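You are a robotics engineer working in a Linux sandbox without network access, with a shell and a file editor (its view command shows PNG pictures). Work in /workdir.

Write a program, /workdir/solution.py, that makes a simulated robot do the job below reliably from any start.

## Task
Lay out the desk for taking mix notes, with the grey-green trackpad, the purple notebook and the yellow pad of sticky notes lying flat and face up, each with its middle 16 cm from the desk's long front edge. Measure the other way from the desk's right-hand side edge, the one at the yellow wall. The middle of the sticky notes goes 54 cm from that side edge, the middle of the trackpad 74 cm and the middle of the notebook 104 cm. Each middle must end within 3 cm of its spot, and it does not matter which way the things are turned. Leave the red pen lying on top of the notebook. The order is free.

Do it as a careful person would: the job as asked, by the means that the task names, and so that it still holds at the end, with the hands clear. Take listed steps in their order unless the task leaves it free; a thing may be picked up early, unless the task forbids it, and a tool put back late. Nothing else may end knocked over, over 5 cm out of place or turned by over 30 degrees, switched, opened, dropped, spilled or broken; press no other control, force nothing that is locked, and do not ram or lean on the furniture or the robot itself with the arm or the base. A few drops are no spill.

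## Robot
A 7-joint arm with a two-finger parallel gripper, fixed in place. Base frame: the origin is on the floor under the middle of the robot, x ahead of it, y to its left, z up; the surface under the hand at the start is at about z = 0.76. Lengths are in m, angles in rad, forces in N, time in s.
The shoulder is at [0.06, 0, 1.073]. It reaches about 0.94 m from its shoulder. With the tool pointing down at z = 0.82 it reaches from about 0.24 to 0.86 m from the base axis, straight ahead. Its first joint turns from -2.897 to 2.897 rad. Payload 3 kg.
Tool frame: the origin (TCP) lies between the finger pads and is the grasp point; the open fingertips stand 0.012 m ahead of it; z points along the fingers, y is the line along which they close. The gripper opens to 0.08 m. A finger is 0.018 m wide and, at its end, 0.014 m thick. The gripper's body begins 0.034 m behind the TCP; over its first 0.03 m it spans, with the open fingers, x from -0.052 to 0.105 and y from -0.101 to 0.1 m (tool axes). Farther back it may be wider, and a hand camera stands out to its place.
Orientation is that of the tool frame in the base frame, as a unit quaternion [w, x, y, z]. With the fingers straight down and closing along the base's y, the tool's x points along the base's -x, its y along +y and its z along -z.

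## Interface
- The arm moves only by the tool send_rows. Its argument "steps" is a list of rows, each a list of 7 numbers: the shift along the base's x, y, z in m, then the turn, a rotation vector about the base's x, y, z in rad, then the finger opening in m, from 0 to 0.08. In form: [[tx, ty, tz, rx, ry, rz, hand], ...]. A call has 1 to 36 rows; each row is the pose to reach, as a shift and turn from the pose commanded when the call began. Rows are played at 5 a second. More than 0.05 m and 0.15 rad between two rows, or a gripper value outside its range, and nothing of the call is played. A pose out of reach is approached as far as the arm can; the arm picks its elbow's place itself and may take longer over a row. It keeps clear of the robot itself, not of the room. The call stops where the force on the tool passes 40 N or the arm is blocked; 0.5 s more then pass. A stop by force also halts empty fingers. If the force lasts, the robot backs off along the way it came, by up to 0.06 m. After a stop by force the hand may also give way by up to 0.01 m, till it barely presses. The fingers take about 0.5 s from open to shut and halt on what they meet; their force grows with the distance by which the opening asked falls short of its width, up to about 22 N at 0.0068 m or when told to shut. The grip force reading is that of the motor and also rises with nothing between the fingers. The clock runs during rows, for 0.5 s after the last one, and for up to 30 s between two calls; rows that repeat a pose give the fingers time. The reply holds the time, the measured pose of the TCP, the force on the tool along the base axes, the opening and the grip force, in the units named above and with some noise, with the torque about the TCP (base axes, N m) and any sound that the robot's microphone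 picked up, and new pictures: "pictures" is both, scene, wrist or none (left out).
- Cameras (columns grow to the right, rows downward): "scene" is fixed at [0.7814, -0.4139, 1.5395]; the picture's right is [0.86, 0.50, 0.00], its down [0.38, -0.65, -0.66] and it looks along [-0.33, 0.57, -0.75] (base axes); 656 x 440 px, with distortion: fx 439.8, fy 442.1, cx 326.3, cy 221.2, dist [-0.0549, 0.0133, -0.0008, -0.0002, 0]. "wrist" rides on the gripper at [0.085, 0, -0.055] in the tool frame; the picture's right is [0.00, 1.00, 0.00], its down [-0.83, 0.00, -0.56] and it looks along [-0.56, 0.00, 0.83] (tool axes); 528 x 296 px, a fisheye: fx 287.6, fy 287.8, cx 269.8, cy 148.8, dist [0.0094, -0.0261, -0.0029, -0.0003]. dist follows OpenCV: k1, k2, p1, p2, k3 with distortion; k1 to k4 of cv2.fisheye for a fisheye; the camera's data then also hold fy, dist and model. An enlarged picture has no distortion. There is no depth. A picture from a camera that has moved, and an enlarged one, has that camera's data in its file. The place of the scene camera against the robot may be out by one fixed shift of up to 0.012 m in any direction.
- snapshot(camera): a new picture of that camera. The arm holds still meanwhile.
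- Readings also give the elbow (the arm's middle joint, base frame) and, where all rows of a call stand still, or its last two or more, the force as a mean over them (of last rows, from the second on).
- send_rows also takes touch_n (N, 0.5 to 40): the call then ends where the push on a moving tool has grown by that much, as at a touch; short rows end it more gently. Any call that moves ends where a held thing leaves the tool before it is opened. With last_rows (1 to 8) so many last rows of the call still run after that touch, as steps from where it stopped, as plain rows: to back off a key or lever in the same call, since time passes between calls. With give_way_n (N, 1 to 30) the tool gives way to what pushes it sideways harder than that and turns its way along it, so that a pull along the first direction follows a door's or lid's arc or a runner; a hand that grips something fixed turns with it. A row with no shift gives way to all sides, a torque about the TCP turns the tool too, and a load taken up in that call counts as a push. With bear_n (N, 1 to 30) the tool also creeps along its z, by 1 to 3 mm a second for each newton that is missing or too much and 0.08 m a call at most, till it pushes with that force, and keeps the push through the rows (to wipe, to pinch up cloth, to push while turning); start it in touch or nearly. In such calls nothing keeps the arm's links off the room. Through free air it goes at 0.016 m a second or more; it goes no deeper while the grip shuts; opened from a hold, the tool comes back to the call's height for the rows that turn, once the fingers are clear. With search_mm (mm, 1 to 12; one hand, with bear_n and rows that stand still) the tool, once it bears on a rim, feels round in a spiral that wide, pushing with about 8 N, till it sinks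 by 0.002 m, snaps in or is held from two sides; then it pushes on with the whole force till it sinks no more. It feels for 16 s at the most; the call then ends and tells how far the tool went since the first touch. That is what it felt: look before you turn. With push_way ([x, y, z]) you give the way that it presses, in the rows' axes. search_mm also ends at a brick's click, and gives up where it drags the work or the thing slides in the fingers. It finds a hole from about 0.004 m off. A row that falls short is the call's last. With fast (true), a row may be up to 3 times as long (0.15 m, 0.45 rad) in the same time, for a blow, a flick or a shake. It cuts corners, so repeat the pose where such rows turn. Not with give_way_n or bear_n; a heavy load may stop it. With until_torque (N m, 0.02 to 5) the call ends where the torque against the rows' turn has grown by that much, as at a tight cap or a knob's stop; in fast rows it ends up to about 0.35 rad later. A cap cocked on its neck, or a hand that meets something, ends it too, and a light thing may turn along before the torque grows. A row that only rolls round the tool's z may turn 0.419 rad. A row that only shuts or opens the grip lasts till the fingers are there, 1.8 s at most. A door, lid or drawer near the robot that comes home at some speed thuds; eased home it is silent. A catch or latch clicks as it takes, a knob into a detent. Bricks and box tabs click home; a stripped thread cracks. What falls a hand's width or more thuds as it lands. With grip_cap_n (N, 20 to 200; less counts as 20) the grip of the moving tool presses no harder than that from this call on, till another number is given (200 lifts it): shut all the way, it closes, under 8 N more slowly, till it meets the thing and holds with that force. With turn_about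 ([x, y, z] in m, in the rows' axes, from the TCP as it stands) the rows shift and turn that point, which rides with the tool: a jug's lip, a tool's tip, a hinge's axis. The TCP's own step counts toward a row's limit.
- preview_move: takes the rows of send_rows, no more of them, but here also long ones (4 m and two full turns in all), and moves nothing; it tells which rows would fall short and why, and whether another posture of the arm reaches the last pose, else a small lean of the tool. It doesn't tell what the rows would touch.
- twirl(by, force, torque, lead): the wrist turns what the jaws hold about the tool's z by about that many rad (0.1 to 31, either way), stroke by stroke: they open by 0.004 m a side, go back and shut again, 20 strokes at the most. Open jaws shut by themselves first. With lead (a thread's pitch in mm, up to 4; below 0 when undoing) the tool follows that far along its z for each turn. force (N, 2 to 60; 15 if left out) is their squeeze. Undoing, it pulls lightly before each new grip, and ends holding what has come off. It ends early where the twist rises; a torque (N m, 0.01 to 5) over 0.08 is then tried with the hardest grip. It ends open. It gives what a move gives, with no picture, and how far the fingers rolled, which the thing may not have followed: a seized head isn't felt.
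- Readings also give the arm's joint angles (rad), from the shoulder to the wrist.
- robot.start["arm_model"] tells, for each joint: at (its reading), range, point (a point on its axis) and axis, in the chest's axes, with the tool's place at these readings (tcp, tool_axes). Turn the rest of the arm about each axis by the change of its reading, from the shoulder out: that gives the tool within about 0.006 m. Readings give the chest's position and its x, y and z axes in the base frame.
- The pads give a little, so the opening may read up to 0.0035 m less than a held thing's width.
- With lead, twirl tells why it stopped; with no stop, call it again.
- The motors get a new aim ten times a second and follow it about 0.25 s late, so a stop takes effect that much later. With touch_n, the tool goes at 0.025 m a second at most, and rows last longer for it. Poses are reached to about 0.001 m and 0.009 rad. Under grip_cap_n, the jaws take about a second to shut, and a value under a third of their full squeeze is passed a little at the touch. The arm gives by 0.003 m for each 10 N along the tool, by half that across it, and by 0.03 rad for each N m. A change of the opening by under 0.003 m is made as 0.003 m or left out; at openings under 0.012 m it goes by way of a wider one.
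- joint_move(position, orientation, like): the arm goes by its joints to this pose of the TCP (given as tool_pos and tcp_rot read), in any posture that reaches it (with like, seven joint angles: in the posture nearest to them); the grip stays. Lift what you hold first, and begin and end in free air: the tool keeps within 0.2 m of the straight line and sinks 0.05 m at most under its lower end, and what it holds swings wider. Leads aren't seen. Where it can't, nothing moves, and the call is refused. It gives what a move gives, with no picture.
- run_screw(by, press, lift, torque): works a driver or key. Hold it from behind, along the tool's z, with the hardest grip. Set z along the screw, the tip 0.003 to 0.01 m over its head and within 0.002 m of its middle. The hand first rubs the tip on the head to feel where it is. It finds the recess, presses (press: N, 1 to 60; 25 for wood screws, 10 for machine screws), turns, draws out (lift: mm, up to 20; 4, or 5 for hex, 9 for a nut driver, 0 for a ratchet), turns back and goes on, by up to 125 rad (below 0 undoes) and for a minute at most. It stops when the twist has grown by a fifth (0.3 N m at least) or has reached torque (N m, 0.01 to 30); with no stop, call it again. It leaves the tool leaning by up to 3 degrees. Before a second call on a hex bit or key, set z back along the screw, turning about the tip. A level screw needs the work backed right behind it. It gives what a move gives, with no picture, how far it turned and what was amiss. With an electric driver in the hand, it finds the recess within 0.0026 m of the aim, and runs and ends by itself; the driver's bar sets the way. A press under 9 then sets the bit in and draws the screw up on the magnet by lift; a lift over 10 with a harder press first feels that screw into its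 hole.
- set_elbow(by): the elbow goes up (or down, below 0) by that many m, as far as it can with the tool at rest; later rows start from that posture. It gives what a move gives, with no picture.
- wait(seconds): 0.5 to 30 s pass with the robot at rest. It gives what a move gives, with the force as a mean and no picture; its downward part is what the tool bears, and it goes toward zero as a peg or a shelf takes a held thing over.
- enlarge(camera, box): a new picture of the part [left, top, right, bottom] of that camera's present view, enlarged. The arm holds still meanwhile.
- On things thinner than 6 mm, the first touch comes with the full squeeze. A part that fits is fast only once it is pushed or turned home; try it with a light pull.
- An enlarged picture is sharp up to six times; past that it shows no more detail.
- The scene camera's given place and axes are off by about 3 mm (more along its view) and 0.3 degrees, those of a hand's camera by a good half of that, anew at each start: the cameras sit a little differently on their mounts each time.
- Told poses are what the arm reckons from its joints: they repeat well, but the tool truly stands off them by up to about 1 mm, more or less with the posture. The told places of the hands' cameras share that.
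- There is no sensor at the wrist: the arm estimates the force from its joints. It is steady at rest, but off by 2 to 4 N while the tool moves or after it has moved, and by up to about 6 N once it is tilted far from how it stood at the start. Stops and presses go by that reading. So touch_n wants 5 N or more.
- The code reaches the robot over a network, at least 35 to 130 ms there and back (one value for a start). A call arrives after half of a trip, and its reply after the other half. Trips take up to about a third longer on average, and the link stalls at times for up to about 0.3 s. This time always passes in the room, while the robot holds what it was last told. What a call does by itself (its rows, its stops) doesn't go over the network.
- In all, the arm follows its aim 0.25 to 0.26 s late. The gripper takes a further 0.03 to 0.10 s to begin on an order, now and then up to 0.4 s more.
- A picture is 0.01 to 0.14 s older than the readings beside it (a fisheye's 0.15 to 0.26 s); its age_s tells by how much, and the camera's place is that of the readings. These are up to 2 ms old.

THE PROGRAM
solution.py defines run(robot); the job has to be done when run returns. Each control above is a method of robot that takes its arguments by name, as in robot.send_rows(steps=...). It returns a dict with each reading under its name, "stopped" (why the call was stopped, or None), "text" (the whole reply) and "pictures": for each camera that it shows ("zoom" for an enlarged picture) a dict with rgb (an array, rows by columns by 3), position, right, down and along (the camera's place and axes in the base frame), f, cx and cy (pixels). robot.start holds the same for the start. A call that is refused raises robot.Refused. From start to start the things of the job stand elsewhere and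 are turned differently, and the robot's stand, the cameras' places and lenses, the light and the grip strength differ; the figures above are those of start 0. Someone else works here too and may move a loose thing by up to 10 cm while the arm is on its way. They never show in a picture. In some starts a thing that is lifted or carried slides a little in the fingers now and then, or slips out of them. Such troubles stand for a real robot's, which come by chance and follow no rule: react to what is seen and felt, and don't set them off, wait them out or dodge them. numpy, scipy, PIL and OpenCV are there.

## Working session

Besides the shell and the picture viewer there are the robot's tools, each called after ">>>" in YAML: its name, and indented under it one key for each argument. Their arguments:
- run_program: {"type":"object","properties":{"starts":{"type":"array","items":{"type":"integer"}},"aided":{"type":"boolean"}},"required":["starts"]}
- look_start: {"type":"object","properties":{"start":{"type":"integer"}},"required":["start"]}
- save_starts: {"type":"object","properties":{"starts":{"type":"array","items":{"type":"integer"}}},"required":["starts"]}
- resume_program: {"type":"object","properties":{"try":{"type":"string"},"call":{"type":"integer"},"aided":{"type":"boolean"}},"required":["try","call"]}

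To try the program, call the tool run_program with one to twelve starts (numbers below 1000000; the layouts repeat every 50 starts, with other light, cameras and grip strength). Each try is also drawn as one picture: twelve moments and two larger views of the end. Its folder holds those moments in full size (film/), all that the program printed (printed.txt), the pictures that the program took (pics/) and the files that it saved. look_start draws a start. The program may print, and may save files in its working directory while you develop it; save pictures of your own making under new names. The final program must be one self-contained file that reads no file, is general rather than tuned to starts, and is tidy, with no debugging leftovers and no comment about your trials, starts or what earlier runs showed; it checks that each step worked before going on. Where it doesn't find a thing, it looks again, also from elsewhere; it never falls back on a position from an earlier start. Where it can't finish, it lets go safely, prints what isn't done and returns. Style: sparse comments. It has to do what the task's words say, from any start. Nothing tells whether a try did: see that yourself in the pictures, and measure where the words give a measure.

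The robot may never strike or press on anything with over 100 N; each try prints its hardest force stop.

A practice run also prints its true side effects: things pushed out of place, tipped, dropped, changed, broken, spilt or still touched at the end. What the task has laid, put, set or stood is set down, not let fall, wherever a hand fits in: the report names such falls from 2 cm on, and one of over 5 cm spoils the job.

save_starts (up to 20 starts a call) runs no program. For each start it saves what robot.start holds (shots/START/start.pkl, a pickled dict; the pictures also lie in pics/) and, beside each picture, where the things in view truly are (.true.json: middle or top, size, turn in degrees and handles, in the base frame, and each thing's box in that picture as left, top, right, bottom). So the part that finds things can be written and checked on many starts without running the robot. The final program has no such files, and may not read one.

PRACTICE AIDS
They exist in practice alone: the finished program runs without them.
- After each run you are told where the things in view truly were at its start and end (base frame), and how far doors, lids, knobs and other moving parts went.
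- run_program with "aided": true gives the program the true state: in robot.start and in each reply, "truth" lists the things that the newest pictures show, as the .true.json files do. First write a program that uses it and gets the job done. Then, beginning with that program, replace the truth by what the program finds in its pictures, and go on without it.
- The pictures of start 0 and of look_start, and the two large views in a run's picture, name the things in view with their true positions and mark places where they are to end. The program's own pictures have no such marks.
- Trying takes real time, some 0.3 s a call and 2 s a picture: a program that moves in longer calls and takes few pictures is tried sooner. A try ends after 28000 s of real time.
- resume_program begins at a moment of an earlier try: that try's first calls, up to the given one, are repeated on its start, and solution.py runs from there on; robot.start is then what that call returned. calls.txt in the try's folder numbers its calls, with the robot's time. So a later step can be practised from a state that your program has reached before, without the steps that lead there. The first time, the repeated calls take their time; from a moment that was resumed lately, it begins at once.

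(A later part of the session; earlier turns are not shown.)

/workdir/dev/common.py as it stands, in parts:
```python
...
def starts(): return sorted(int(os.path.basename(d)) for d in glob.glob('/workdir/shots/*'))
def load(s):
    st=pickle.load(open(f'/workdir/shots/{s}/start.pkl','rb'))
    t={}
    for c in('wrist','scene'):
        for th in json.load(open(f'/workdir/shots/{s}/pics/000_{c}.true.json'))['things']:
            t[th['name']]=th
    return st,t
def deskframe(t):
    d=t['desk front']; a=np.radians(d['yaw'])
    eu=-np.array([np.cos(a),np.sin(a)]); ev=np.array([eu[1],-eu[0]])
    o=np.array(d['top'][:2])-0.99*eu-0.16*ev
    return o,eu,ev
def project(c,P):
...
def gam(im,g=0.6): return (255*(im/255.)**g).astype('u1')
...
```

>>> run_program:
  starts: [0,6,8,9,11,18,20,23]
  aided: true

```text
start 0: the program ran to its end; ended at 30 s after 20 calls; force stops 0; side effects: none; picture: runs/010_start0/film.png
truly, at the start (base frame, m): trackpad middle [0.788, 0.115, 0.765], turned -90.0 degrees; desk front top [0.52, 0.37, 0.76], turned -90.0 degrees; notebook middle [0.562, 0.477, 0.766], turned -90.0 degrees; pen middle [0.642, 0.112, 0.765], turned 131.0 degrees; sticky notes middle [0.601, -0.1, 0.765], turned 154.0 degrees; left arrow key middle [0.737, 0.326, 0.767], slid to -0.0 (shut 0.0, open 0.001); second control key middle [0.736, 0.353, 0.767], slid to -0.0 (shut 0.0, open 0.001); down arrow key middle [0.737, 0.308, 0.767], slid to -0.0 (shut 0.0, open 0.001); right arrow key middle [0.737, 0.29, 0.767], slid to -0.0 (shut 0.0, open 0.001); menu key middle [0.736, 0.378, 0.767], slid to -0.0 (shut 0.0, open 0.001); second alt key middle [0.736, 0.401, 0.767], slid to -0.0 (shut 0.0, open 0.001); keypad zero key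 middle [0.738, 0.258, 0.767], slid to -0.0 (shut 0.0, open 0.001); keypad full-stop key middle [0.738, 0.231, 0.767], slid to -0.0 (shut 0.0, open 0.001); up arrow key middle [0.755, 0.308, 0.767], slid to -0.0 (shut 0.0, open 0.001); second shift key middle [0.754, 0.365, 0.767], slid to -0.0 (shut 0.0, open 0.001); keypad enter key middle [0.738, 0.212, 0.767], slid to -0.0 (shut 0.0, open 0.001)
truly, at the end (base frame, m): trackpad middle [0.788, 0.115, 0.765], turned -90.0 degrees; desk front top [0.52, 0.37, 0.76], turned -90.0 degrees; notebook middle [0.562, 0.477, 0.766], turned -90.0 degrees; pen middle [0.642, 0.112, 0.765], turned 131.0 degrees; sticky notes middle [0.601, -0.1, 0.765], turned 154.0 degrees; space bar middle [0.735, 0.476, 0.767], slid to -0.0 (shut 0.0, open 0.001); alt key middle [0.734, 0.551, 0.767], slid to -0.0 (shut 0.0, open 0.001); second alt key middle [0.736, 0.401, 0.767], slid to -0.0 (shut 0.0, open 0.001); letter n key middle [0.753, 0.472, 0.767], slid to -0.0 (shut 0.0, open 0.001); letter b key middle [0.753, 0.49, 0.767], slid to -0.0 (shut 0.0, open 0.001); letter m key middle [0.753, 0.454, 0.767], slid to -0.0 (shut 0.0, open 0.001); letter v key middle [0.752, 0.508, 0.767], slid to -0.0 (shut 0.0, open 0.001); comma key middle [0.753, 0.436, 0.767], slid to -0.0 (shut 0.0, open 0.001); letter c key middle [0.752, 0.527, 0.767], slid to -0.0 (shut 0.0, open 0.001); fn key middle [0.733, 0.574, 0.767], slid to -0.0 (shut 0.0, open 0.001); menu key middle [0.736, 0.378, 0.767], slid to -0.0 (shut 0.0, open 0.001)
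truly, parts that move: left arrow key slides from 0 (shut) to 1 (open) mm: -0 at the start, -0 to -0 on the way, -0 at the end; second control key slides from 0 (shut) to 1 (open) mm: -0 at the start, -0 to -0 on the way, -0 at the end; down arrow key slides from 0 (shut) to 1 (open) mm: -0 at the start, -0 to -0 on the way, -0 at the end; right arrow key slides from 0 (shut) to 1 (open) mm: -0 at the start, -0 to -0 on the way, -0 at the end; menu key slides from 0 (shut) to 1 (open) mm: -0 at the start, -0 to -0 on the way, -0 at the end; second alt key slides from 0 (shut) to 1 (open) mm: -0 at the start, -0 to -0 on the way, -0 at the end; keypad zero key slides from 0 (shut) to 1 (open) mm: -0 at the start, -0 to -0 on the way, -0 at the end; keypad full-stop key slides from 0 (shut) to 1 (open) mm: -0 at the start, -0 to -0 on the way, -0 at the end

start 6: the program ran to its end; ended at 32 s after 20 calls; force stops 0; side effects: none; picture: runs/010_start6/film.png
truly, at the start (base frame, m): trackpad middle [0.591, -0.395, 0.765], turned -134.0 degrees; desk front top [0.629, -0.177, 0.76], turned -135.0 degrees; notebook middle [0.839, -0.064, 0.766], turned -135.0 degrees; pen middle [0.704, -0.255, 0.765], turned 145.0 degrees; sticky notes middle [0.369, -0.557, 0.765], turned 134.0 degrees; trackpad click plate middle [0.59, -0.394, 0.768], slid to -0.0 (shut 0.0, open 0.001); main click button middle [0.487, -0.583, 0.776], slid to -0.0 (shut 0.0, open 0.001); menu click button middle [0.446, -0.629, 0.776], slid to -0.0 (shut 0.0, open 0.001); trackball ball middle [0.501, -0.635, 0.795], turned -135.0 degrees; keypad enter key middle [0.672, -0.442, 0.767], slid to -0.0 (shut 0.0, open 0.001); keypad full-stop key middle [0.685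, -0.429, 0.767], slid to -0.0 (shut 0.0, open 0.001); keypad tab key middle [0.685, -0.455, 0.767], slid to -0.0 (shut 0.0, open 0.001); keypad zero key middle [0.704, -0.41, 0.767], slid to -0.0 (shut 0.0, open 0.001); trackball middle [0.495, -0.634, 0.776], turned -133.0 degrees
truly, at the end (base frame, m): trackpad middle [0.591, -0.395, 0.765], turned -134.0 degrees; desk front top [0.629, -0.177, 0.76], turned -135.0 degrees; notebook middle [0.839, -0.064, 0.766], turned -135.0 degrees; pen middle [0.704, -0.255, 0.765], turned 145.0 degrees; sticky notes middle [0.369, -0.557, 0.765], turned 134.0 degrees; fn key middle [0.924, -0.183, 0.767], slid to -0.0 (shut 0.0, open 0.001); alt key middle [0.909, -0.199, 0.767], slid to -0.0 (shut 0.0, open 0.001); control key middle [0.942, -0.165, 0.767], slid to -0.0 (shut 0.0, open 0.001); letter z key middle [0.93, -0.204, 0.767], slid to -0.0 (shut 0.0, open 0.001); shift key middle [0.95, -0.183, 0.767], slid to -0.0 (shut 0.0, open 0.001); letter x key middle [0.917, -0.217, 0.767], slid to -0.0 (shut 0.0, open 0.001); letter c key middle [0.904, -0.23, 0.767], slid to -0.0 (shut 0.0, open 0.001); space bar middle [0.856, -0.253, 0.767], slid to -0.0 (shut 0.0, open 0.001); letter v key middle [0.892, -0.243, 0.767], slid to -0.0 (shut 0.0, open 0.001); letter b key middle [0.879, -0.256, 0.767], slid to -0.0 (shut 0.0, open 0.001); letter a key middle [0.949, -0.21, 0.768], slid to -0.0 (shut 0.0, open 0.001)
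truly, parts that move: trackpad click plate slides from 0 (shut) to 1 (open) mm: -0 at the start, -0 to -0 on the way, -0 at the end; main click button slides from 0 (shut) to 1 (open) mm: -0 at the start, -0 to -0 on the way, -0 at the end; menu click button slides from 0 (shut) to 1 (open) mm: -0 at the start, -0 to -0 on the way, -0 at the end; keypad enter key slides from 0 (shut) to 1 (open) mm: -0 at the start, -0 to -0 on the way, -0 at the end; keypad full-stop key slides from 0 (shut) to 1 (open) mm: -0 at the start, -0 to -0 on the way, -0 at the end; keypad tab key slides from 0 (shut) to 1 (open) mm: -0 at the start, -0 to -0 on the way, -0 at the end; keypad zero key slides from 0 (shut) to 1 (open) mm: -0 at the start, -0 to -0 on the way, -0 at the end; copy button slides from 0 (shut) to 2 (open) mm: -0 at the start, -0 to -0 on the way, -0 at the end

start 8: the program ran to its end; ended at 33 s after 20 calls; force stops 0; side effects: none; picture: runs/010_start8/film.png
truly, at the start (base frame, m): trackpad middle [0.688, 0.427, 0.765], turned -45.0 degrees; desk front top [0.318, 0.417, 0.76], turned -45.0 degrees; notebook middle [0.164, 0.75, 0.766], turned -45.0 degrees; pen middle [0.342, 0.441, 0.765], turned 105.0 degrees; sticky notes middle [0.706, 0.137, 0.765], turned 123.0 degrees; control key middle [0.306, 0.73, 0.767], slid to -0.0 (shut 0.0, open 0.001); fn key middle [0.324, 0.712, 0.767], slid to -0.0 (shut 0.0, open 0.001); alt key middle [0.341, 0.697, 0.767], slid to -0.0 (shut 0.0, open 0.001); shift key middle [0.324, 0.738, 0.767], slid to -0.0 (shut 0.0, open 0.001); letter x key middle [0.358, 0.705, 0.767], slid to -0.0 (shut 0.0, open 0.001); space bar middle [0.394, 0.644, 0.767], slid to -0.0 (shut 0.0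, open 0.001); letter c key middle [0.371, 0.692, 0.767], slid to -0.0 (shut 0.0, open 0.001); letter v key middle [0.384, 0.68, 0.767], slid to -0.0 (shut 0.0, open 0.001); caps key middle [0.333, 0.754, 0.768], slid to -0.0 (shut 0.0, open 0.001); letter b key middle [0.397, 0.667, 0.767], slid to -0.0 (shut 0.0, open 0.001); letter n key middle [0.41, 0.654, 0.767], slid to -0.0 (shut 0.0, open 0.001)
truly, at the end (base frame, m): trackpad middle [0.688, 0.427, 0.765], turned -45.0 degrees; desk front top [0.318, 0.417, 0.76], turned -45.0 degrees; notebook middle [0.164, 0.75, 0.766], turned -45.0 degrees; pen middle [0.342, 0.441, 0.765], turned 105.0 degrees; sticky notes middle [0.706, 0.137, 0.765], turned 123.0 degrees; control key middle [0.306, 0.73, 0.767], slid to -0.0 (shut 0.0, open 0.001); fn key middle [0.324, 0.712, 0.767], slid to -0.0 (shut 0.0, open 0.001); shift key middle [0.324, 0.738, 0.767], slid to -0.0 (shut 0.0, open 0.001); caps key middle [0.333, 0.754, 0.768], slid to -0.0 (shut 0.0, open 0.001); alt key middle [0.341, 0.697, 0.767], slid to -0.0 (shut 0.0, open 0.001); letter z key middle [0.345, 0.718, 0.767], slid to -0.0 (shut 0.0, open 0.001); tab key middle [0.344, 0.769, 0.769], slid to -0.0 (shut 0.0, open 0.001); letter a key middle [0.351, 0.737, 0.768], slid to -0.0 (shut 0.0, open 0.001); letter x key middle [0.358, 0.705, 0.767], slid to -0.0 (shut 0.0, open 0.001); letter q key middle [0.361, 0.753, 0.769], slid to -0.0 (shut 0.0, open 0.001); backtick key middle [0.354, 0.785, 0.77], slid to -0.0 (shut 0.0, open 0.001)
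truly, parts that move: control key slides from 0 (shut) to 1 (open) mm: -0 at the start, -0 to -0 on the way, -0 at the end; fn key slides from 0 (shut) to 1 (open) mm: -0 at the start, -0 to -0 on the way, -0 at the end; alt key slides from 0 (shut) to 1 (open) mm: -0 at the start, -0 to -0 on the way, -0 at the end; shift key slides from 0 (shut) to 1 (open) mm: -0 at the start, -0 to -0 on the way, -0 at the end; letter x key slides from 0 (shut) to 1 (open) mm: -0 at the start, -0 to -0 on the way, -0 at the end; space bar slides from 0 (shut) to 1 (open) mm: -0 at the start, -0 to -0 on the way, -0 at the end; letter c key slides from 0 (shut) to 1 (open) mm: -0 at the start, -0 to -0 on the way, -0 at the end; letter v key slides from 0 (shut) to 1 (open) mm: -0 at the start, -0 to -0 on the way, -0 at the end

start 9: the program ran to its end; ended at 28 s after 20 calls; force stops 0; side effects: none; picture: runs/010_start9/film.png
truly, at the start (base frame, m): trackpad middle [0.738, 0.165, 0.765], turned -90.0 degrees; desk front top [0.47, 0.42, 0.76], turned -90.0 degrees; notebook middle [0.51, 0.758, 0.766], turned -90.0 degrees; pen middle [0.402, 0.39, 0.765], turned -30.0 degrees; sticky notes middle [0.548, -0.063, 0.765], turned 6.0 degrees
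truly, at the end (base frame, m): trackpad middle [0.738, 0.165, 0.765], turned -90.0 degrees; desk front top [0.47, 0.42, 0.76], turned -90.0 degrees; notebook middle [0.51, 0.758, 0.766], turned -90.0 degrees; pen middle [0.402, 0.39, 0.765], turned -30.0 degrees; sticky notes middle [0.548, -0.063, 0.765], turned 6.0 degrees; control key middle [0.683, 0.649, 0.767], slid to -0.0 (shut 0.0, open 0.001); fn key middle [0.683, 0.624, 0.767], slid to -0.0 (shut 0.0, open 0.001); alt key middle [0.684, 0.601, 0.767], slid to -0.0 (shut 0.0, open 0.001); shift key middle [0.701, 0.643, 0.767], slid to -0.0 (shut 0.0, open 0.001); letter z key middle [0.702, 0.613, 0.767], slid to -0.0 (shut 0.0, open 0.001); letter x key middle [0.702, 0.595, 0.767], slid to -0.0 (shut 0.0, open 0.001); caps key middle [0.719, 0.647, 0.768], slid to -0.0 (shut 0.0, open 0.001); letter c key middle [0.702, 0.577, 0.767], slid to -0.0 (shut 0.0, open 0.001); letter a key middle [0.72, 0.622, 0.768], slid to -0.0 (shut 0.0, open 0.001); letter s key middle [0.72, 0.604, 0.768], slid to -0.0 (shut 0.0, open 0.001); letter v key middle [0.702, 0.558, 0.767], slid to -0.0 (shut 0.0, open 0.001)
truly, parts that move: tape rewind key slides from 0 (shut) to 3 (open) mm: -0 at the start, -0 to -0 on the way, -0 at the end; cassette lid turns from 0 (shut) to 100 (open) degrees: 0.3 at the start, 0.3 to 0.3 on the way, 0.3 at the end; tape play key slides from 0 (shut) to 3 (open) mm: -0 at the start, -0 to -0 on the way, -0 at the end; keypad enter key slides from 0 (shut) to 1 (open) mm: -0 at the start, -0 to -0 on the way, -0 at the end; keypad full-stop key slides from 0 (shut) to 1 (open) mm: -0 at the start, -0 to -0 on the way, -0 at the end; keypad tab key slides from 0 (shut) to 1 (open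) mm: -0 at the start, -0 to -0 on the way, -0 at the end; keypad three key slides from 0 (shut) to 1 (open) mm: -0 at the start, -0 to -0 on the way, -0 at the end; keypad equals key slides from 0 (shut) to 1 (open) mm: -0 at the start, -0 to -0 on the way, -0 at the end

start 11: the program ran to its end; ended at 30 s after 20 calls; force stops 0; side effects: none; picture: runs/010_start11/film.png
truly, at the start (base frame, m): trackpad middle [0.637, 0.169, 0.765], turned -89.0 degrees; desk front top [0.52, 0.37, 0.76], turned -90.0 degrees; notebook middle [0.471, 0.793, 0.766], turned -90.0 degrees; pen middle [0.433, 0.305, 0.765], turned -167.0 degrees; sticky notes middle [0.445, -0.071, 0.765], turned -54.0 degrees; menu click button middle [0.71, -0.079, 0.776], slid to -0.0 (shut 0.0, open 0.001); main click button middle [0.707, -0.017, 0.776], slid to -0.0 (shut 0.0, open 0.001); trackball ball middle [0.753, -0.045, 0.795], turned -90.0 degrees; trackball middle [0.748, -0.048, 0.776], turned -88.0 degrees; cassette middle [0.56, -0.34, 0.766], turned -102.0 degrees; cassette middle [0.44, -0.33, 0.766], turned -83.0 degrees; trackpad click plate middle [0.635, 0.168, 0.768], slid to -0.0 (shut 0.0, open 0.001); backup drive middle [0.7, -0.375, 0.765], turned -82.0 degrees
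truly, at the end (base frame, m): trackpad middle [0.637, 0.169, 0.765], turned -89.0 degrees; desk front top [0.52, 0.37, 0.76], turned -90.0 degrees; notebook middle [0.471, 0.793, 0.766], turned -90.0 degrees; pen middle [0.433, 0.305, 0.765], turned -167.0 degrees; sticky notes middle [0.445, -0.071, 0.765], turned -54.0 degrees; control key middle [0.733, 0.599, 0.767], slid to -0.0 (shut 0.0, open 0.001); fn key middle [0.733, 0.574, 0.767], slid to -0.0 (shut 0.0, open 0.001); shift key middle [0.751, 0.593, 0.767], slid to -0.0 (shut 0.0, open 0.001); alt key middle [0.733, 0.551, 0.767], slid to -0.0 (shut 0.0, open 0.001); headphone plug middle [0.601, 1.01, 0.767], turned -90.0 degrees; letter z key middle [0.751, 0.563, 0.767], slid to -0.0 (shut 0.0, open 0.001); caps key middle [0.769, 0.597, 0.768], slid to -0.0 (shut 0.0, open 0.001); letter x key middle [0.752, 0.545, 0.767], slid to -0.0 (shut 0.0, open 0.001); letter a key middle [0.77, 0.572, 0.768], slid to -0.0 (shut 0.0, open 0.001); letter c key middle [0.752, 0.527, 0.767], slid to -0.0 (shut 0.0, open 0.001); letter s key middle [0.77, 0.554, 0.768], slid to -0.0 (shut 0.0, open 0.001)
truly, parts that move: menu click button slides from 0 (shut) to 1 (open) mm: -0 at the start, -0 to -0 on the way, -0 at the end; main click button slides from 0 (shut) to 1 (open) mm: -0 at the start, -0 to -0 on the way, -0 at the end; trackpad click plate slides from 0 (shut) to 1 (open) mm: -0 at the start, -0 to -0 on the way, -0 at the end; tape rewind key slides from 0 (shut) to 3 (open) mm: -0 at the start, -0 to -0 on the way, -0 at the end; keypad enter key slides from 0 (shut) to 1 (open) mm: -0 at the start, -0 to -0 on the way, -0 at the end; keypad full-stop key slides from 0 (shut) to 1 (open) mm: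 -0 at the start, -0 to -0 on the way, -0 at the end; keypad tab key slides from 0 (shut) to 1 (open) mm: -0 at the start, -0 to -0 on the way, -0 at the end; keypad three key slides from 0 (shut) to 1 (open) mm: -0 at the start, -0 to -0 on the way, -0 at the end

start 18: the program ran to its end; ended at 33 s after 20 calls; force stops 0; side effects: none; picture: runs/010_start18/film.png
truly, at the start (base frame, m): trackpad middle [0.639, -0.476, 0.765], turned -135.0 degrees; desk front top [0.629, -0.106, 0.76], turned -135.0 degrees; notebook middle [0.941, 0.079, 0.766], turned -135.0 degrees; pen middle [0.511, -0.301, 0.765], turned 152.0 degrees; sticky notes middle [0.349, -0.493, 0.765], turned -75.0 degrees; keypad full-stop key middle [0.685, -0.359, 0.767], slid to -0.0 (shut 0.0, open 0.001); keypad zero key middle [0.704, -0.339, 0.767], slid to -0.0 (shut 0.0, open 0.001); keypad enter key middle [0.672, -0.372, 0.767], slid to -0.0 (shut 0.0, open 0.001); right arrow key middle [0.726, -0.316, 0.767], slid to -0.0 (shut 0.0, open 0.001); down arrow key middle [0.739, -0.303, 0.767], slid to -0.0 (shut 0.0, open 0.001); left arrow key middle [0.752, -0.29, 0.767], slid to -0.0 (shut 0.0, open 0.001); keypad three key middle [0.698, -0.371, 0.767], slid to -0.0 (shut 0.0, open 0.001); keypad two key middle [0.711, -0.358, 0.767], slid to -0.0 (shut 0.0, open 0.001); keypad tab key middle [0.685, -0.384, 0.767], slid to -0.0 (shut 0.0, open 0.001); keypad one key middle [0.723, -0.345, 0.767], slid to -0.0 (shut 0.0, open 0.001); second control key middle [0.771, -0.27, 0.767], slid to -0.0 (shut 0.0, open 0.001)
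truly, at the end (base frame, m): trackpad middle [0.639, -0.476, 0.765], turned -135.0 degrees; desk front top [0.629, -0.106, 0.76], turned -135.0 degrees; notebook middle [0.941, 0.079, 0.766], turned -135.0 degrees; pen middle [0.511, -0.301, 0.765], turned 152.0 degrees; sticky notes middle [0.349, -0.493, 0.765], turned -75.0 degrees; control key middle [0.942, -0.094, 0.767], slid to -0.0 (shut 0.0, open 0.001); fn key middle [0.924, -0.112, 0.767], slid to -0.0 (shut 0.0, open 0.001); shift key middle [0.95, -0.112, 0.767], slid to -0.0 (shut 0.0, open 0.001); alt key middle [0.909, -0.129, 0.767], slid to -0.0 (shut 0.0, open 0.001); letter z key middle [0.93, -0.133, 0.767], slid to -0.0 (shut 0.0, open 0.001); caps key middle [0.966, -0.121, 0.768], slid to -0.0 (shut 0.0, open 0.001); letter x key middle [0.917, -0.146, 0.767], slid to -0.0 (shut 0.0, open 0.001); letter a key middle [0.949, -0.139, 0.768], slid to -0.0 (shut 0.0, open 0.001); letter c key middle [0.904, -0.159, 0.767], slid to -0.0 (shut 0.0, open 0.001); letter s key middle [0.936, -0.152, 0.768], slid to -0.0 (shut 0.0, open 0.001); tab key middle [0.981, -0.132, 0.769], slid to -0.0 (shut 0.0, open 0.001)
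truly, parts that move: keypad full-stop key slides from 0 (shut) to 1 (open) mm: -0 at the start, -0 to -0 on the way, -0 at the end; keypad zero key slides from 0 (shut) to 1 (open) mm: -0 at the start, -0 to -0 on the way, -0 at the end; keypad enter key slides from 0 (shut) to 1 (open) mm: -0 at the start, -0 to -0 on the way, -0 at the end; right arrow key slides from 0 (shut) to 1 (open) mm: -0 at the start, -0 to -0 on the way, -0 at the end; down arrow key slides from 0 (shut) to 1 (open) mm: -0 at the start, -0 to -0 on the way, -0 at the end; left arrow key slides from 0 (shut) to 1 (open) mm: -0 at the start, -0 to -0 on the way, -0 at the end; keypad three key slides from 0 (shut) to 1 (open) mm: -0 at the start, -0 to -0 on the way, -0 at the end; keypad two key slides from 0 (shut) to 1 (open) mm: -0 at the start, -0 to -0 on the way, -0 at the end

start 20: the program ran to its end; ended at 32 s after 20 calls; force stops 0; side effects: none; picture: runs/010_start20/film.png
truly, at the start (base frame, m): trackpad middle [0.534, 0.456, 0.765], turned -44.0 degrees; desk front top [0.318, 0.488, 0.76], turned -45.0 degrees; notebook middle [0.135, 0.802, 0.766], turned -45.0 degrees; pen middle [0.384, 0.557, 0.765], turned -43.0 degrees; sticky notes middle [0.706, 0.211, 0.765], turned 18.0 degrees; trackpad click plate middle [0.532, 0.454, 0.768], slid to -0.0 (shut 0.0, open 0.001); main click button middle [0.724, 0.346, 0.776], slid to -0.0 (shut 0.0, open 0.001); menu click button middle [0.77, 0.305, 0.776], slid to -0.0 (shut 0.0, open 0.001); keypad enter key middle [0.584, 0.531, 0.767], slid to -0.0 (shut 0.0, open 0.001); trackball ball middle [0.776, 0.36, 0.795], turned -45.0 degrees; keypad full-stop key middle [0.571, 0.544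, 0.767], slid to -0.0 (shut 0.0, open 0.001); keypad tab key middle [0.596, 0.544, 0.767], slid to -0.0 (shut 0.0, open 0.001); keypad zero key middle [0.551, 0.563, 0.767], slid to -0.0 (shut 0.0, open 0.001); keypad three key middle [0.583, 0.557, 0.767], slid to -0.0 (shut 0.0, open 0.001); keypad two key middle [0.57, 0.569, 0.767], slid to -0.0 (shut 0.0, open 0.001); right arrow key middle [0.528, 0.585, 0.767], slid to -0.0 (shut 0.0, open 0.001)
truly, at the end (base frame, m): trackpad middle [0.534, 0.456, 0.765], turned -44.0 degrees; desk front top [0.318, 0.488, 0.76], turned -45.0 degrees; notebook middle [0.135, 0.802, 0.766], turned -45.0 degrees; pen middle [0.384, 0.557, 0.765], turned -43.0 degrees; sticky notes middle [0.706, 0.211, 0.765], turned 18.0 degrees; control key middle [0.306, 0.801, 0.767], slid to -0.0 (shut 0.0, open 0.001); fn key middle [0.324, 0.783, 0.767], slid to -0.0 (shut 0.0, open 0.001); shift key middle [0.324, 0.809, 0.767], slid to -0.0 (shut 0.0, open 0.001); alt key middle [0.341, 0.767, 0.767], slid to -0.0 (shut 0.0, open 0.001); caps key middle [0.333, 0.825, 0.768], slid to -0.0 (shut 0.0, open 0.001); letter z key middle [0.345, 0.788, 0.767], slid to -0.0 (shut 0.0, open 0.001); letter a key middle [0.351, 0.808, 0.768], slid to -0.0 (shut 0.0, open 0.001); letter x key middle [0.358, 0.776, 0.767], slid to -0.0 (shut 0.0, open 0.001); tab key middle [0.344, 0.84, 0.769], slid to -0.0 (shut 0.0, open 0.001); letter s key middle [0.364, 0.795, 0.768], slid to -0.0 (shut 0.0, open 0.001); letter c key middle [0.371, 0.763, 0.767], slid to -0.0 (shut 0.0, open 0.001)
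truly, parts that move: trackpad click plate slides from 0 (shut) to 1 (open) mm: -0 at the start, -0 to -0 on the way, -0 at the end; main click button slides from 0 (shut) to 1 (open) mm: -0 at the start, -0 to -0 on the way, -0 at the end; menu click button slides from 0 (shut) to 1 (open) mm: -0 at the start, -0 to -0 on the way, -0 at the end; keypad enter key slides from 0 (shut) to 1 (open) mm: -0 at the start, -0 to -0 on the way, -0 at the end; keypad full-stop key slides from 0 (shut) to 1 (open) mm: -0 at the start, -0 to -0 on the way, -0 at the end; keypad tab key slides from 0 (shut) to 1 (open) mm: -0 at the start, -0 to -0 on the way, -0 at the end; keypad zero key slides from 0 (shut) to 1 (open) mm: -0 at the start, -0 to -0 on the way, -0 at the end; keypad three key slides from 0 (shut) to 1 (open) mm: -0 at the start, -0 to -0 on the way, -0 at the end

start 23: the program ran to its end; ended at 30 s after 20 calls; force stops 0; side effects: none; picture: runs/010_start23/film.png
truly, at the start (base frame, m): trackpad middle [0.738, 0.165, 0.765], turned -90.0 degrees; desk front top [0.47, 0.42, 0.76], turned -90.0 degrees; notebook middle [0.545, 0.765, 0.766], turned -90.0 degrees; pen middle [0.584, 0.262, 0.765], turned 24.0 degrees; sticky notes middle [0.549, -0.054, 0.765], turned 41.0 degrees; menu click button middle [0.66, -0.029, 0.776], slid to -0.0 (shut 0.0, open 0.001); main click button middle [0.657, 0.033, 0.776], slid to -0.0 (shut 0.0, open 0.001); trackball ball middle [0.703, 0.005, 0.795], turned -90.0 degrees; trackball middle [0.698, 0.002, 0.776], turned -88.0 degrees; cassette middle [0.39, -0.28, 0.766], turned -83.0 degrees; cassette middle [0.51, -0.29, 0.766], turned -102.0 degrees; trackpad click plate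 middle [0.736, 0.165, 0.768], slid to -0.0 (shut 0.0, open 0.001)
truly, at the end (base frame, m): trackpad middle [0.738, 0.165, 0.765], turned -90.0 degrees; desk front top [0.47, 0.42, 0.76], turned -90.0 degrees; notebook middle [0.545, 0.765, 0.766], turned -90.0 degrees; pen middle [0.584, 0.262, 0.765], turned 24.0 degrees; sticky notes middle [0.549, -0.054, 0.765], turned 41.0 degrees; control key middle [0.683, 0.649, 0.767], slid to -0.0 (shut 0.0, open 0.001); fn key middle [0.683, 0.624, 0.767], slid to -0.0 (shut 0.0, open 0.001); alt key middle [0.684, 0.601, 0.767], slid to -0.0 (shut 0.0, open 0.001); shift key middle [0.701, 0.643, 0.767], slid to -0.0 (shut 0.0, open 0.001); letter z key middle [0.702, 0.613, 0.767], slid to -0.0 (shut 0.0, open 0.001); letter x key middle [0.702, 0.595, 0.767], slid to -0.0 (shut 0.0, open 0.001); caps key middle [0.719, 0.647, 0.768], slid to -0.0 (shut 0.0, open 0.001); letter a key middle [0.72, 0.622, 0.768], slid to -0.0 (shut 0.0, open 0.001); letter c key middle [0.702, 0.577, 0.767], slid to -0.0 (shut 0.0, open 0.001); letter s key middle [0.72, 0.604, 0.768], slid to -0.0 (shut 0.0, open 0.001); letter v key middle [0.702, 0.558, 0.767], slid to -0.0 (shut 0.0, open 0.001)
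truly, parts that move: menu click button slides from 0 (shut) to 1 (open) mm: -0 at the start, -0 to -0 on the way, -0 at the end; main click button slides from 0 (shut) to 1 (open) mm: -0 at the start, -0 to -0 on the way, -0 at the end; trackpad click plate slides from 0 (shut) to 1 (open) mm: -0 at the start, -0 to -0 on the way, -0 at the end; tape rewind key slides from 0 (shut) to 3 (open) mm: -0 at the start, -0 to -0 on the way, -0 at the end; cassette lid turns from 0 (shut) to 100 (open) degrees: 0.3 at the start, 0.3 to 0.3 on the way, 0.3 at the end; tape play key slides from 0 (shut) to 3 (open) mm: -0 at the start, -0 to -0 on the way, -0 at the end; keypad zero key slides from 0 (shut) to 1 (open) mm: -0 at the start, -0 to -0 on the way, -0 at the end; treble d key turns from 0 (shut) to 3 (open) degrees: -0 at the start, -0 to -0 on the way, -0 at the end
```

```bash
cd /workdir/dev && python3 -c "
from common import *
rows=[]
for s in (8,18):
    v=pickle.load(open(f'../runs/010_start{s}/data.pkl','rb'))['views']
    ims=[cv2.resize(x['pic']['rgb'],(352,197),interpolation=cv2.INTER_AREA) for x in v]
    rows+=[np.hstack(ims[:5]),np.hstack(ims[5:])]
cv2.imwrite('/tmp/a.png',gam(np.vstack(rows),0.8)[...,::-1])
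"; cat ../runs/010*/printed.txt
```

```text
(no output)
```

View /tmp/a.png

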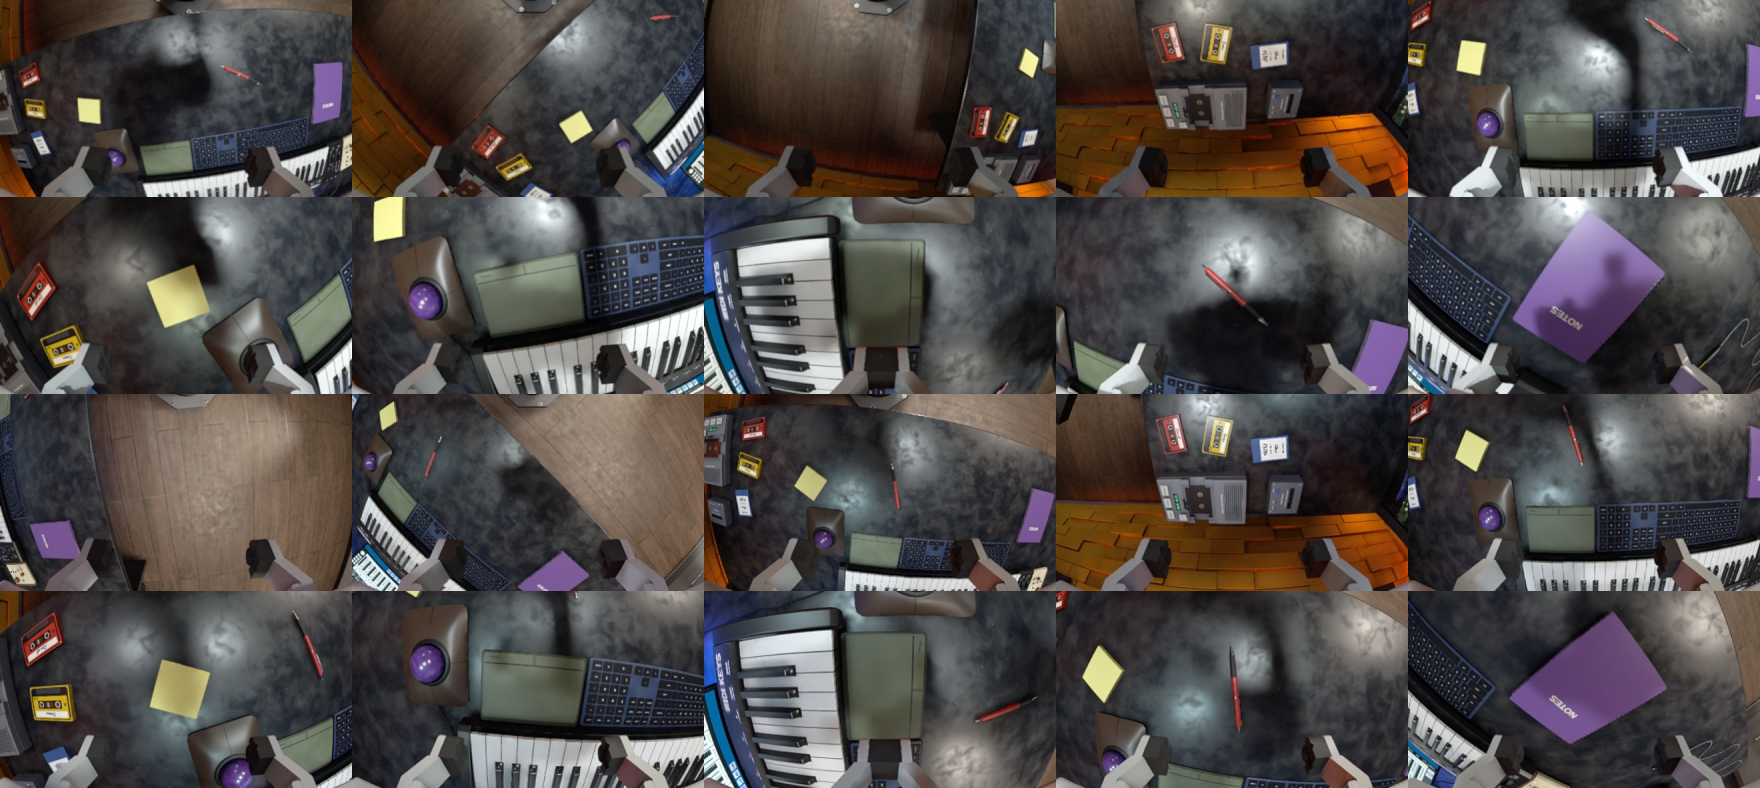

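```bash
cd /workdir/dev && cat >> common.py <<'E'
def dataset(pattern='/workdir/runs/010_start*/data.pkl',shots=True):
    out=[]
    for f in sorted(glob.glob(pattern)):
        s=int(f.split('start')[-1].split('/')[0])
        for i,v in enumerate(pickle.load(open(f,'rb'))['views']):
            t=dict(load(s%50)[1]); t.update(v['truth']); v['truth']=t; v['s']=s; v['i']=i; out.append(v)
    if shots:
        for s in starts():
            st,t=load(s); out.append(dict(tag='start',pic=st['pictures']['wrist'],pos=np.array(st['tool_pos']),yaw=0.,lean=np.zeros(2),grip=0.08,truth=t,s=s,i=-1))
    return out
E
python3 - <<'E'
from common import *
import collections
S=collections.defaultdict(list)
rng=np.random.default_rng(0)
for v in dataset():
    c=v['pic']; im=cv2.GaussianBlur(c['rgb'].astype('f4'),(0,0),1.0); t=v['truth']; o,eu,ev=deskframe(t)
    def add(n,P):
        x,y=project(c,P); ok=(x>2)&(x<525)&(y>2)&(y<205)
        if ok.mean()<0.5: return
        px=np.log(im[y[ok].round().astype(int),x[ok].round().astype(int)]+6)
        S[n].append(np.stack([px[:,0]-px[:,1],px[:,2]-px[:,1],np.exp(px[:,1])],1))
    for n in('trackpad','notebook','sticky notes','pen'):
        th=t[n]; a=np.radians(th['yaw']); q=rng.uniform(-.42,.42,(300,2))*th['size'][:2]
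        if n=='pen': q=q*[0.12,0.3]
        add(n,np.c_[th['centre'][:2]+q@np.array([[np.cos(a),np.sin(a)],[-np.sin(a),np.cos(a)]]),np.full(300,0.769)])
    for n,(u0,u1,v0,v1,z) in dict(desk=(0.4,1.4,0.01,0.05,.76),desk2=(0.62,0.65,0.0,0.3,.76),floor=(0.5,1.3,-0.08,-0.01,.76),keyb=(0.83,1.22,0.375,0.475,.768),ball=(0.56,0.59,0.38,0.405,0.81),tb=(0.53,0.62,0.32,0.35,0.775),keys=(0.7,1.2,0.49,0.52,0.821),wall=(-0.08,-0.01,0.42,0.6,0.76),deskw=(0.01,0.08,0.45,0.6,0.76)).items():
        add(n,np.c_[o+rng.uniform(u0,u1,(300,1))*eu+rng.uniform(v0,v1,(300,1))*ev,np.full(300,z)])
np.set_printoptions(precision=2,suppress=True,linewidth=200)
for n,l in S.items():
    A=np.concatenate(l); print(f'{n:13s}',len(l),'r',np.percentile(A[:,0],[1,10,50,90,99]),'b',np.percentile(A[:,1],[1,10,50,90,99]),'G',np.percentile(A[:,2],[1,50,99]).round(),'grn',np.percentile(-(A[:,0]+A[:,1])/2,[1,10,50,90,99]))
img=np.zeros((700,700,3),'u1')
col={'trackpad':(0,255,0),'notebook':(255,0,255),'sticky notes':(0,255,255),'pen':(0,0,255),'desk':(128,128,128),'desk2':(128,128,128),'floor':(0,80,160),'keyb':(255,100,0),'tb':(100,150,200)}
for n in['floor','tb','keyb','desk','desk2','trackpad','notebook','sticky notes','pen']:
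    A=np.concatenate(S[n])[::3]; x=np.clip(250+A[:,0]*300,0,699).astype(int); y=np.clip(350-A[:,1]*300,0,699).astype(int); img[y,x]=col[n]
cv2.line(img,(250,0),(250,700),(60,60,60)); cv2.line(img,(0,350),(700,350),(60,60,60))
cv2.imwrite('/tmp/a.png',img)
E
```

```text
trackpad      51 r [-0.2  -0.15 -0.09 -0.02  0.05] b [-0.35 -0.27 -0.2  -0.14 -0.09] G [ 36.  95. 149.] grn [0.09 0.11 0.15 0.17 0.19]
sticky notes  62 r [-0.05 -0.01  0.02  0.08  0.15] b [-0.63 -0.56 -0.49 -0.44 -0.19] G [114. 210. 261.] grn [0.09 0.21 0.23 0.26 0.28]
pen           67 r [0.31 0.63 0.87 1.05 1.54] b [-0.13 -0.06 -0.    0.06  0.12] G [ 20.  54. 101.] grn [-0.72 -0.53 -0.44 -0.32 -0.15]
desk          33 r [-0.15 -0.09  0.01  0.33  0.61] b [-0.15 -0.04  0.05  0.15  0.24] G [ 11.  35. 125.] grn [-0.35 -0.19 -0.03  0.01  0.04]
desk2         78 r [-0.18 -0.13 -0.03  0.21  0.52] b [-0.08  0.    0.07  0.14  0.2 ] G [ 10.  42. 165.] grn [-0.28 -0.15 -0.01  0.03  0.07]
floor         24 r [-0.04  0.08  0.2   0.37  0.89] b [-0.46 -0.32 -0.16 -0.04  0.08] G [  7.  55. 141.] grn [-0.27 -0.06 -0.01  0.01  0.05]
ball          28 r [-0.01  0.07  0.3   0.49  0.61] b [0.16 0.28 0.67 0.88 0.99] G [ 30.  65. 189.] grn [-0.79 -0.68 -0.48 -0.18 -0.09]
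tb            46 r [-0.09 -0.04  0.11  0.28  0.35] b [-0.26 -0.22 -0.09  0.01  0.05] G [ 32.  62. 169.] grn [-0.07 -0.04 -0.01  0.03  0.05]
notebook      26 r [0.03 0.22 0.34 0.45 0.54] b [0.12 0.47 0.63 0.7  0.75] G [ 32.  71. 154.] grn [-0.63 -0.56 -0.48 -0.35 -0.11]
wall          8 r [0.69 0.78 0.9  1.14 1.44] b [-2.47 -1.87 -0.97 -0.49 -0.33] G [ 9. 23. 80.] grn [-0.45 -0.28  0.03  0.51  0.81]
deskw         8 r [0.04 0.13 0.28 0.48 0.94] b [-0.27 -0.04  0.03  0.12  0.2 ] G [ 7.  9. 43.] grn [-0.36 -0.25 -0.16 -0.09 -0.03]
keyb          21 r [-0.31 -0.21 -0.11 -0.01  0.05] b [0.05 0.14 0.3  0.4  0.48] G [15. 32. 76.] grn [-0.16 -0.13 -0.09 -0.05 -0.01]
```

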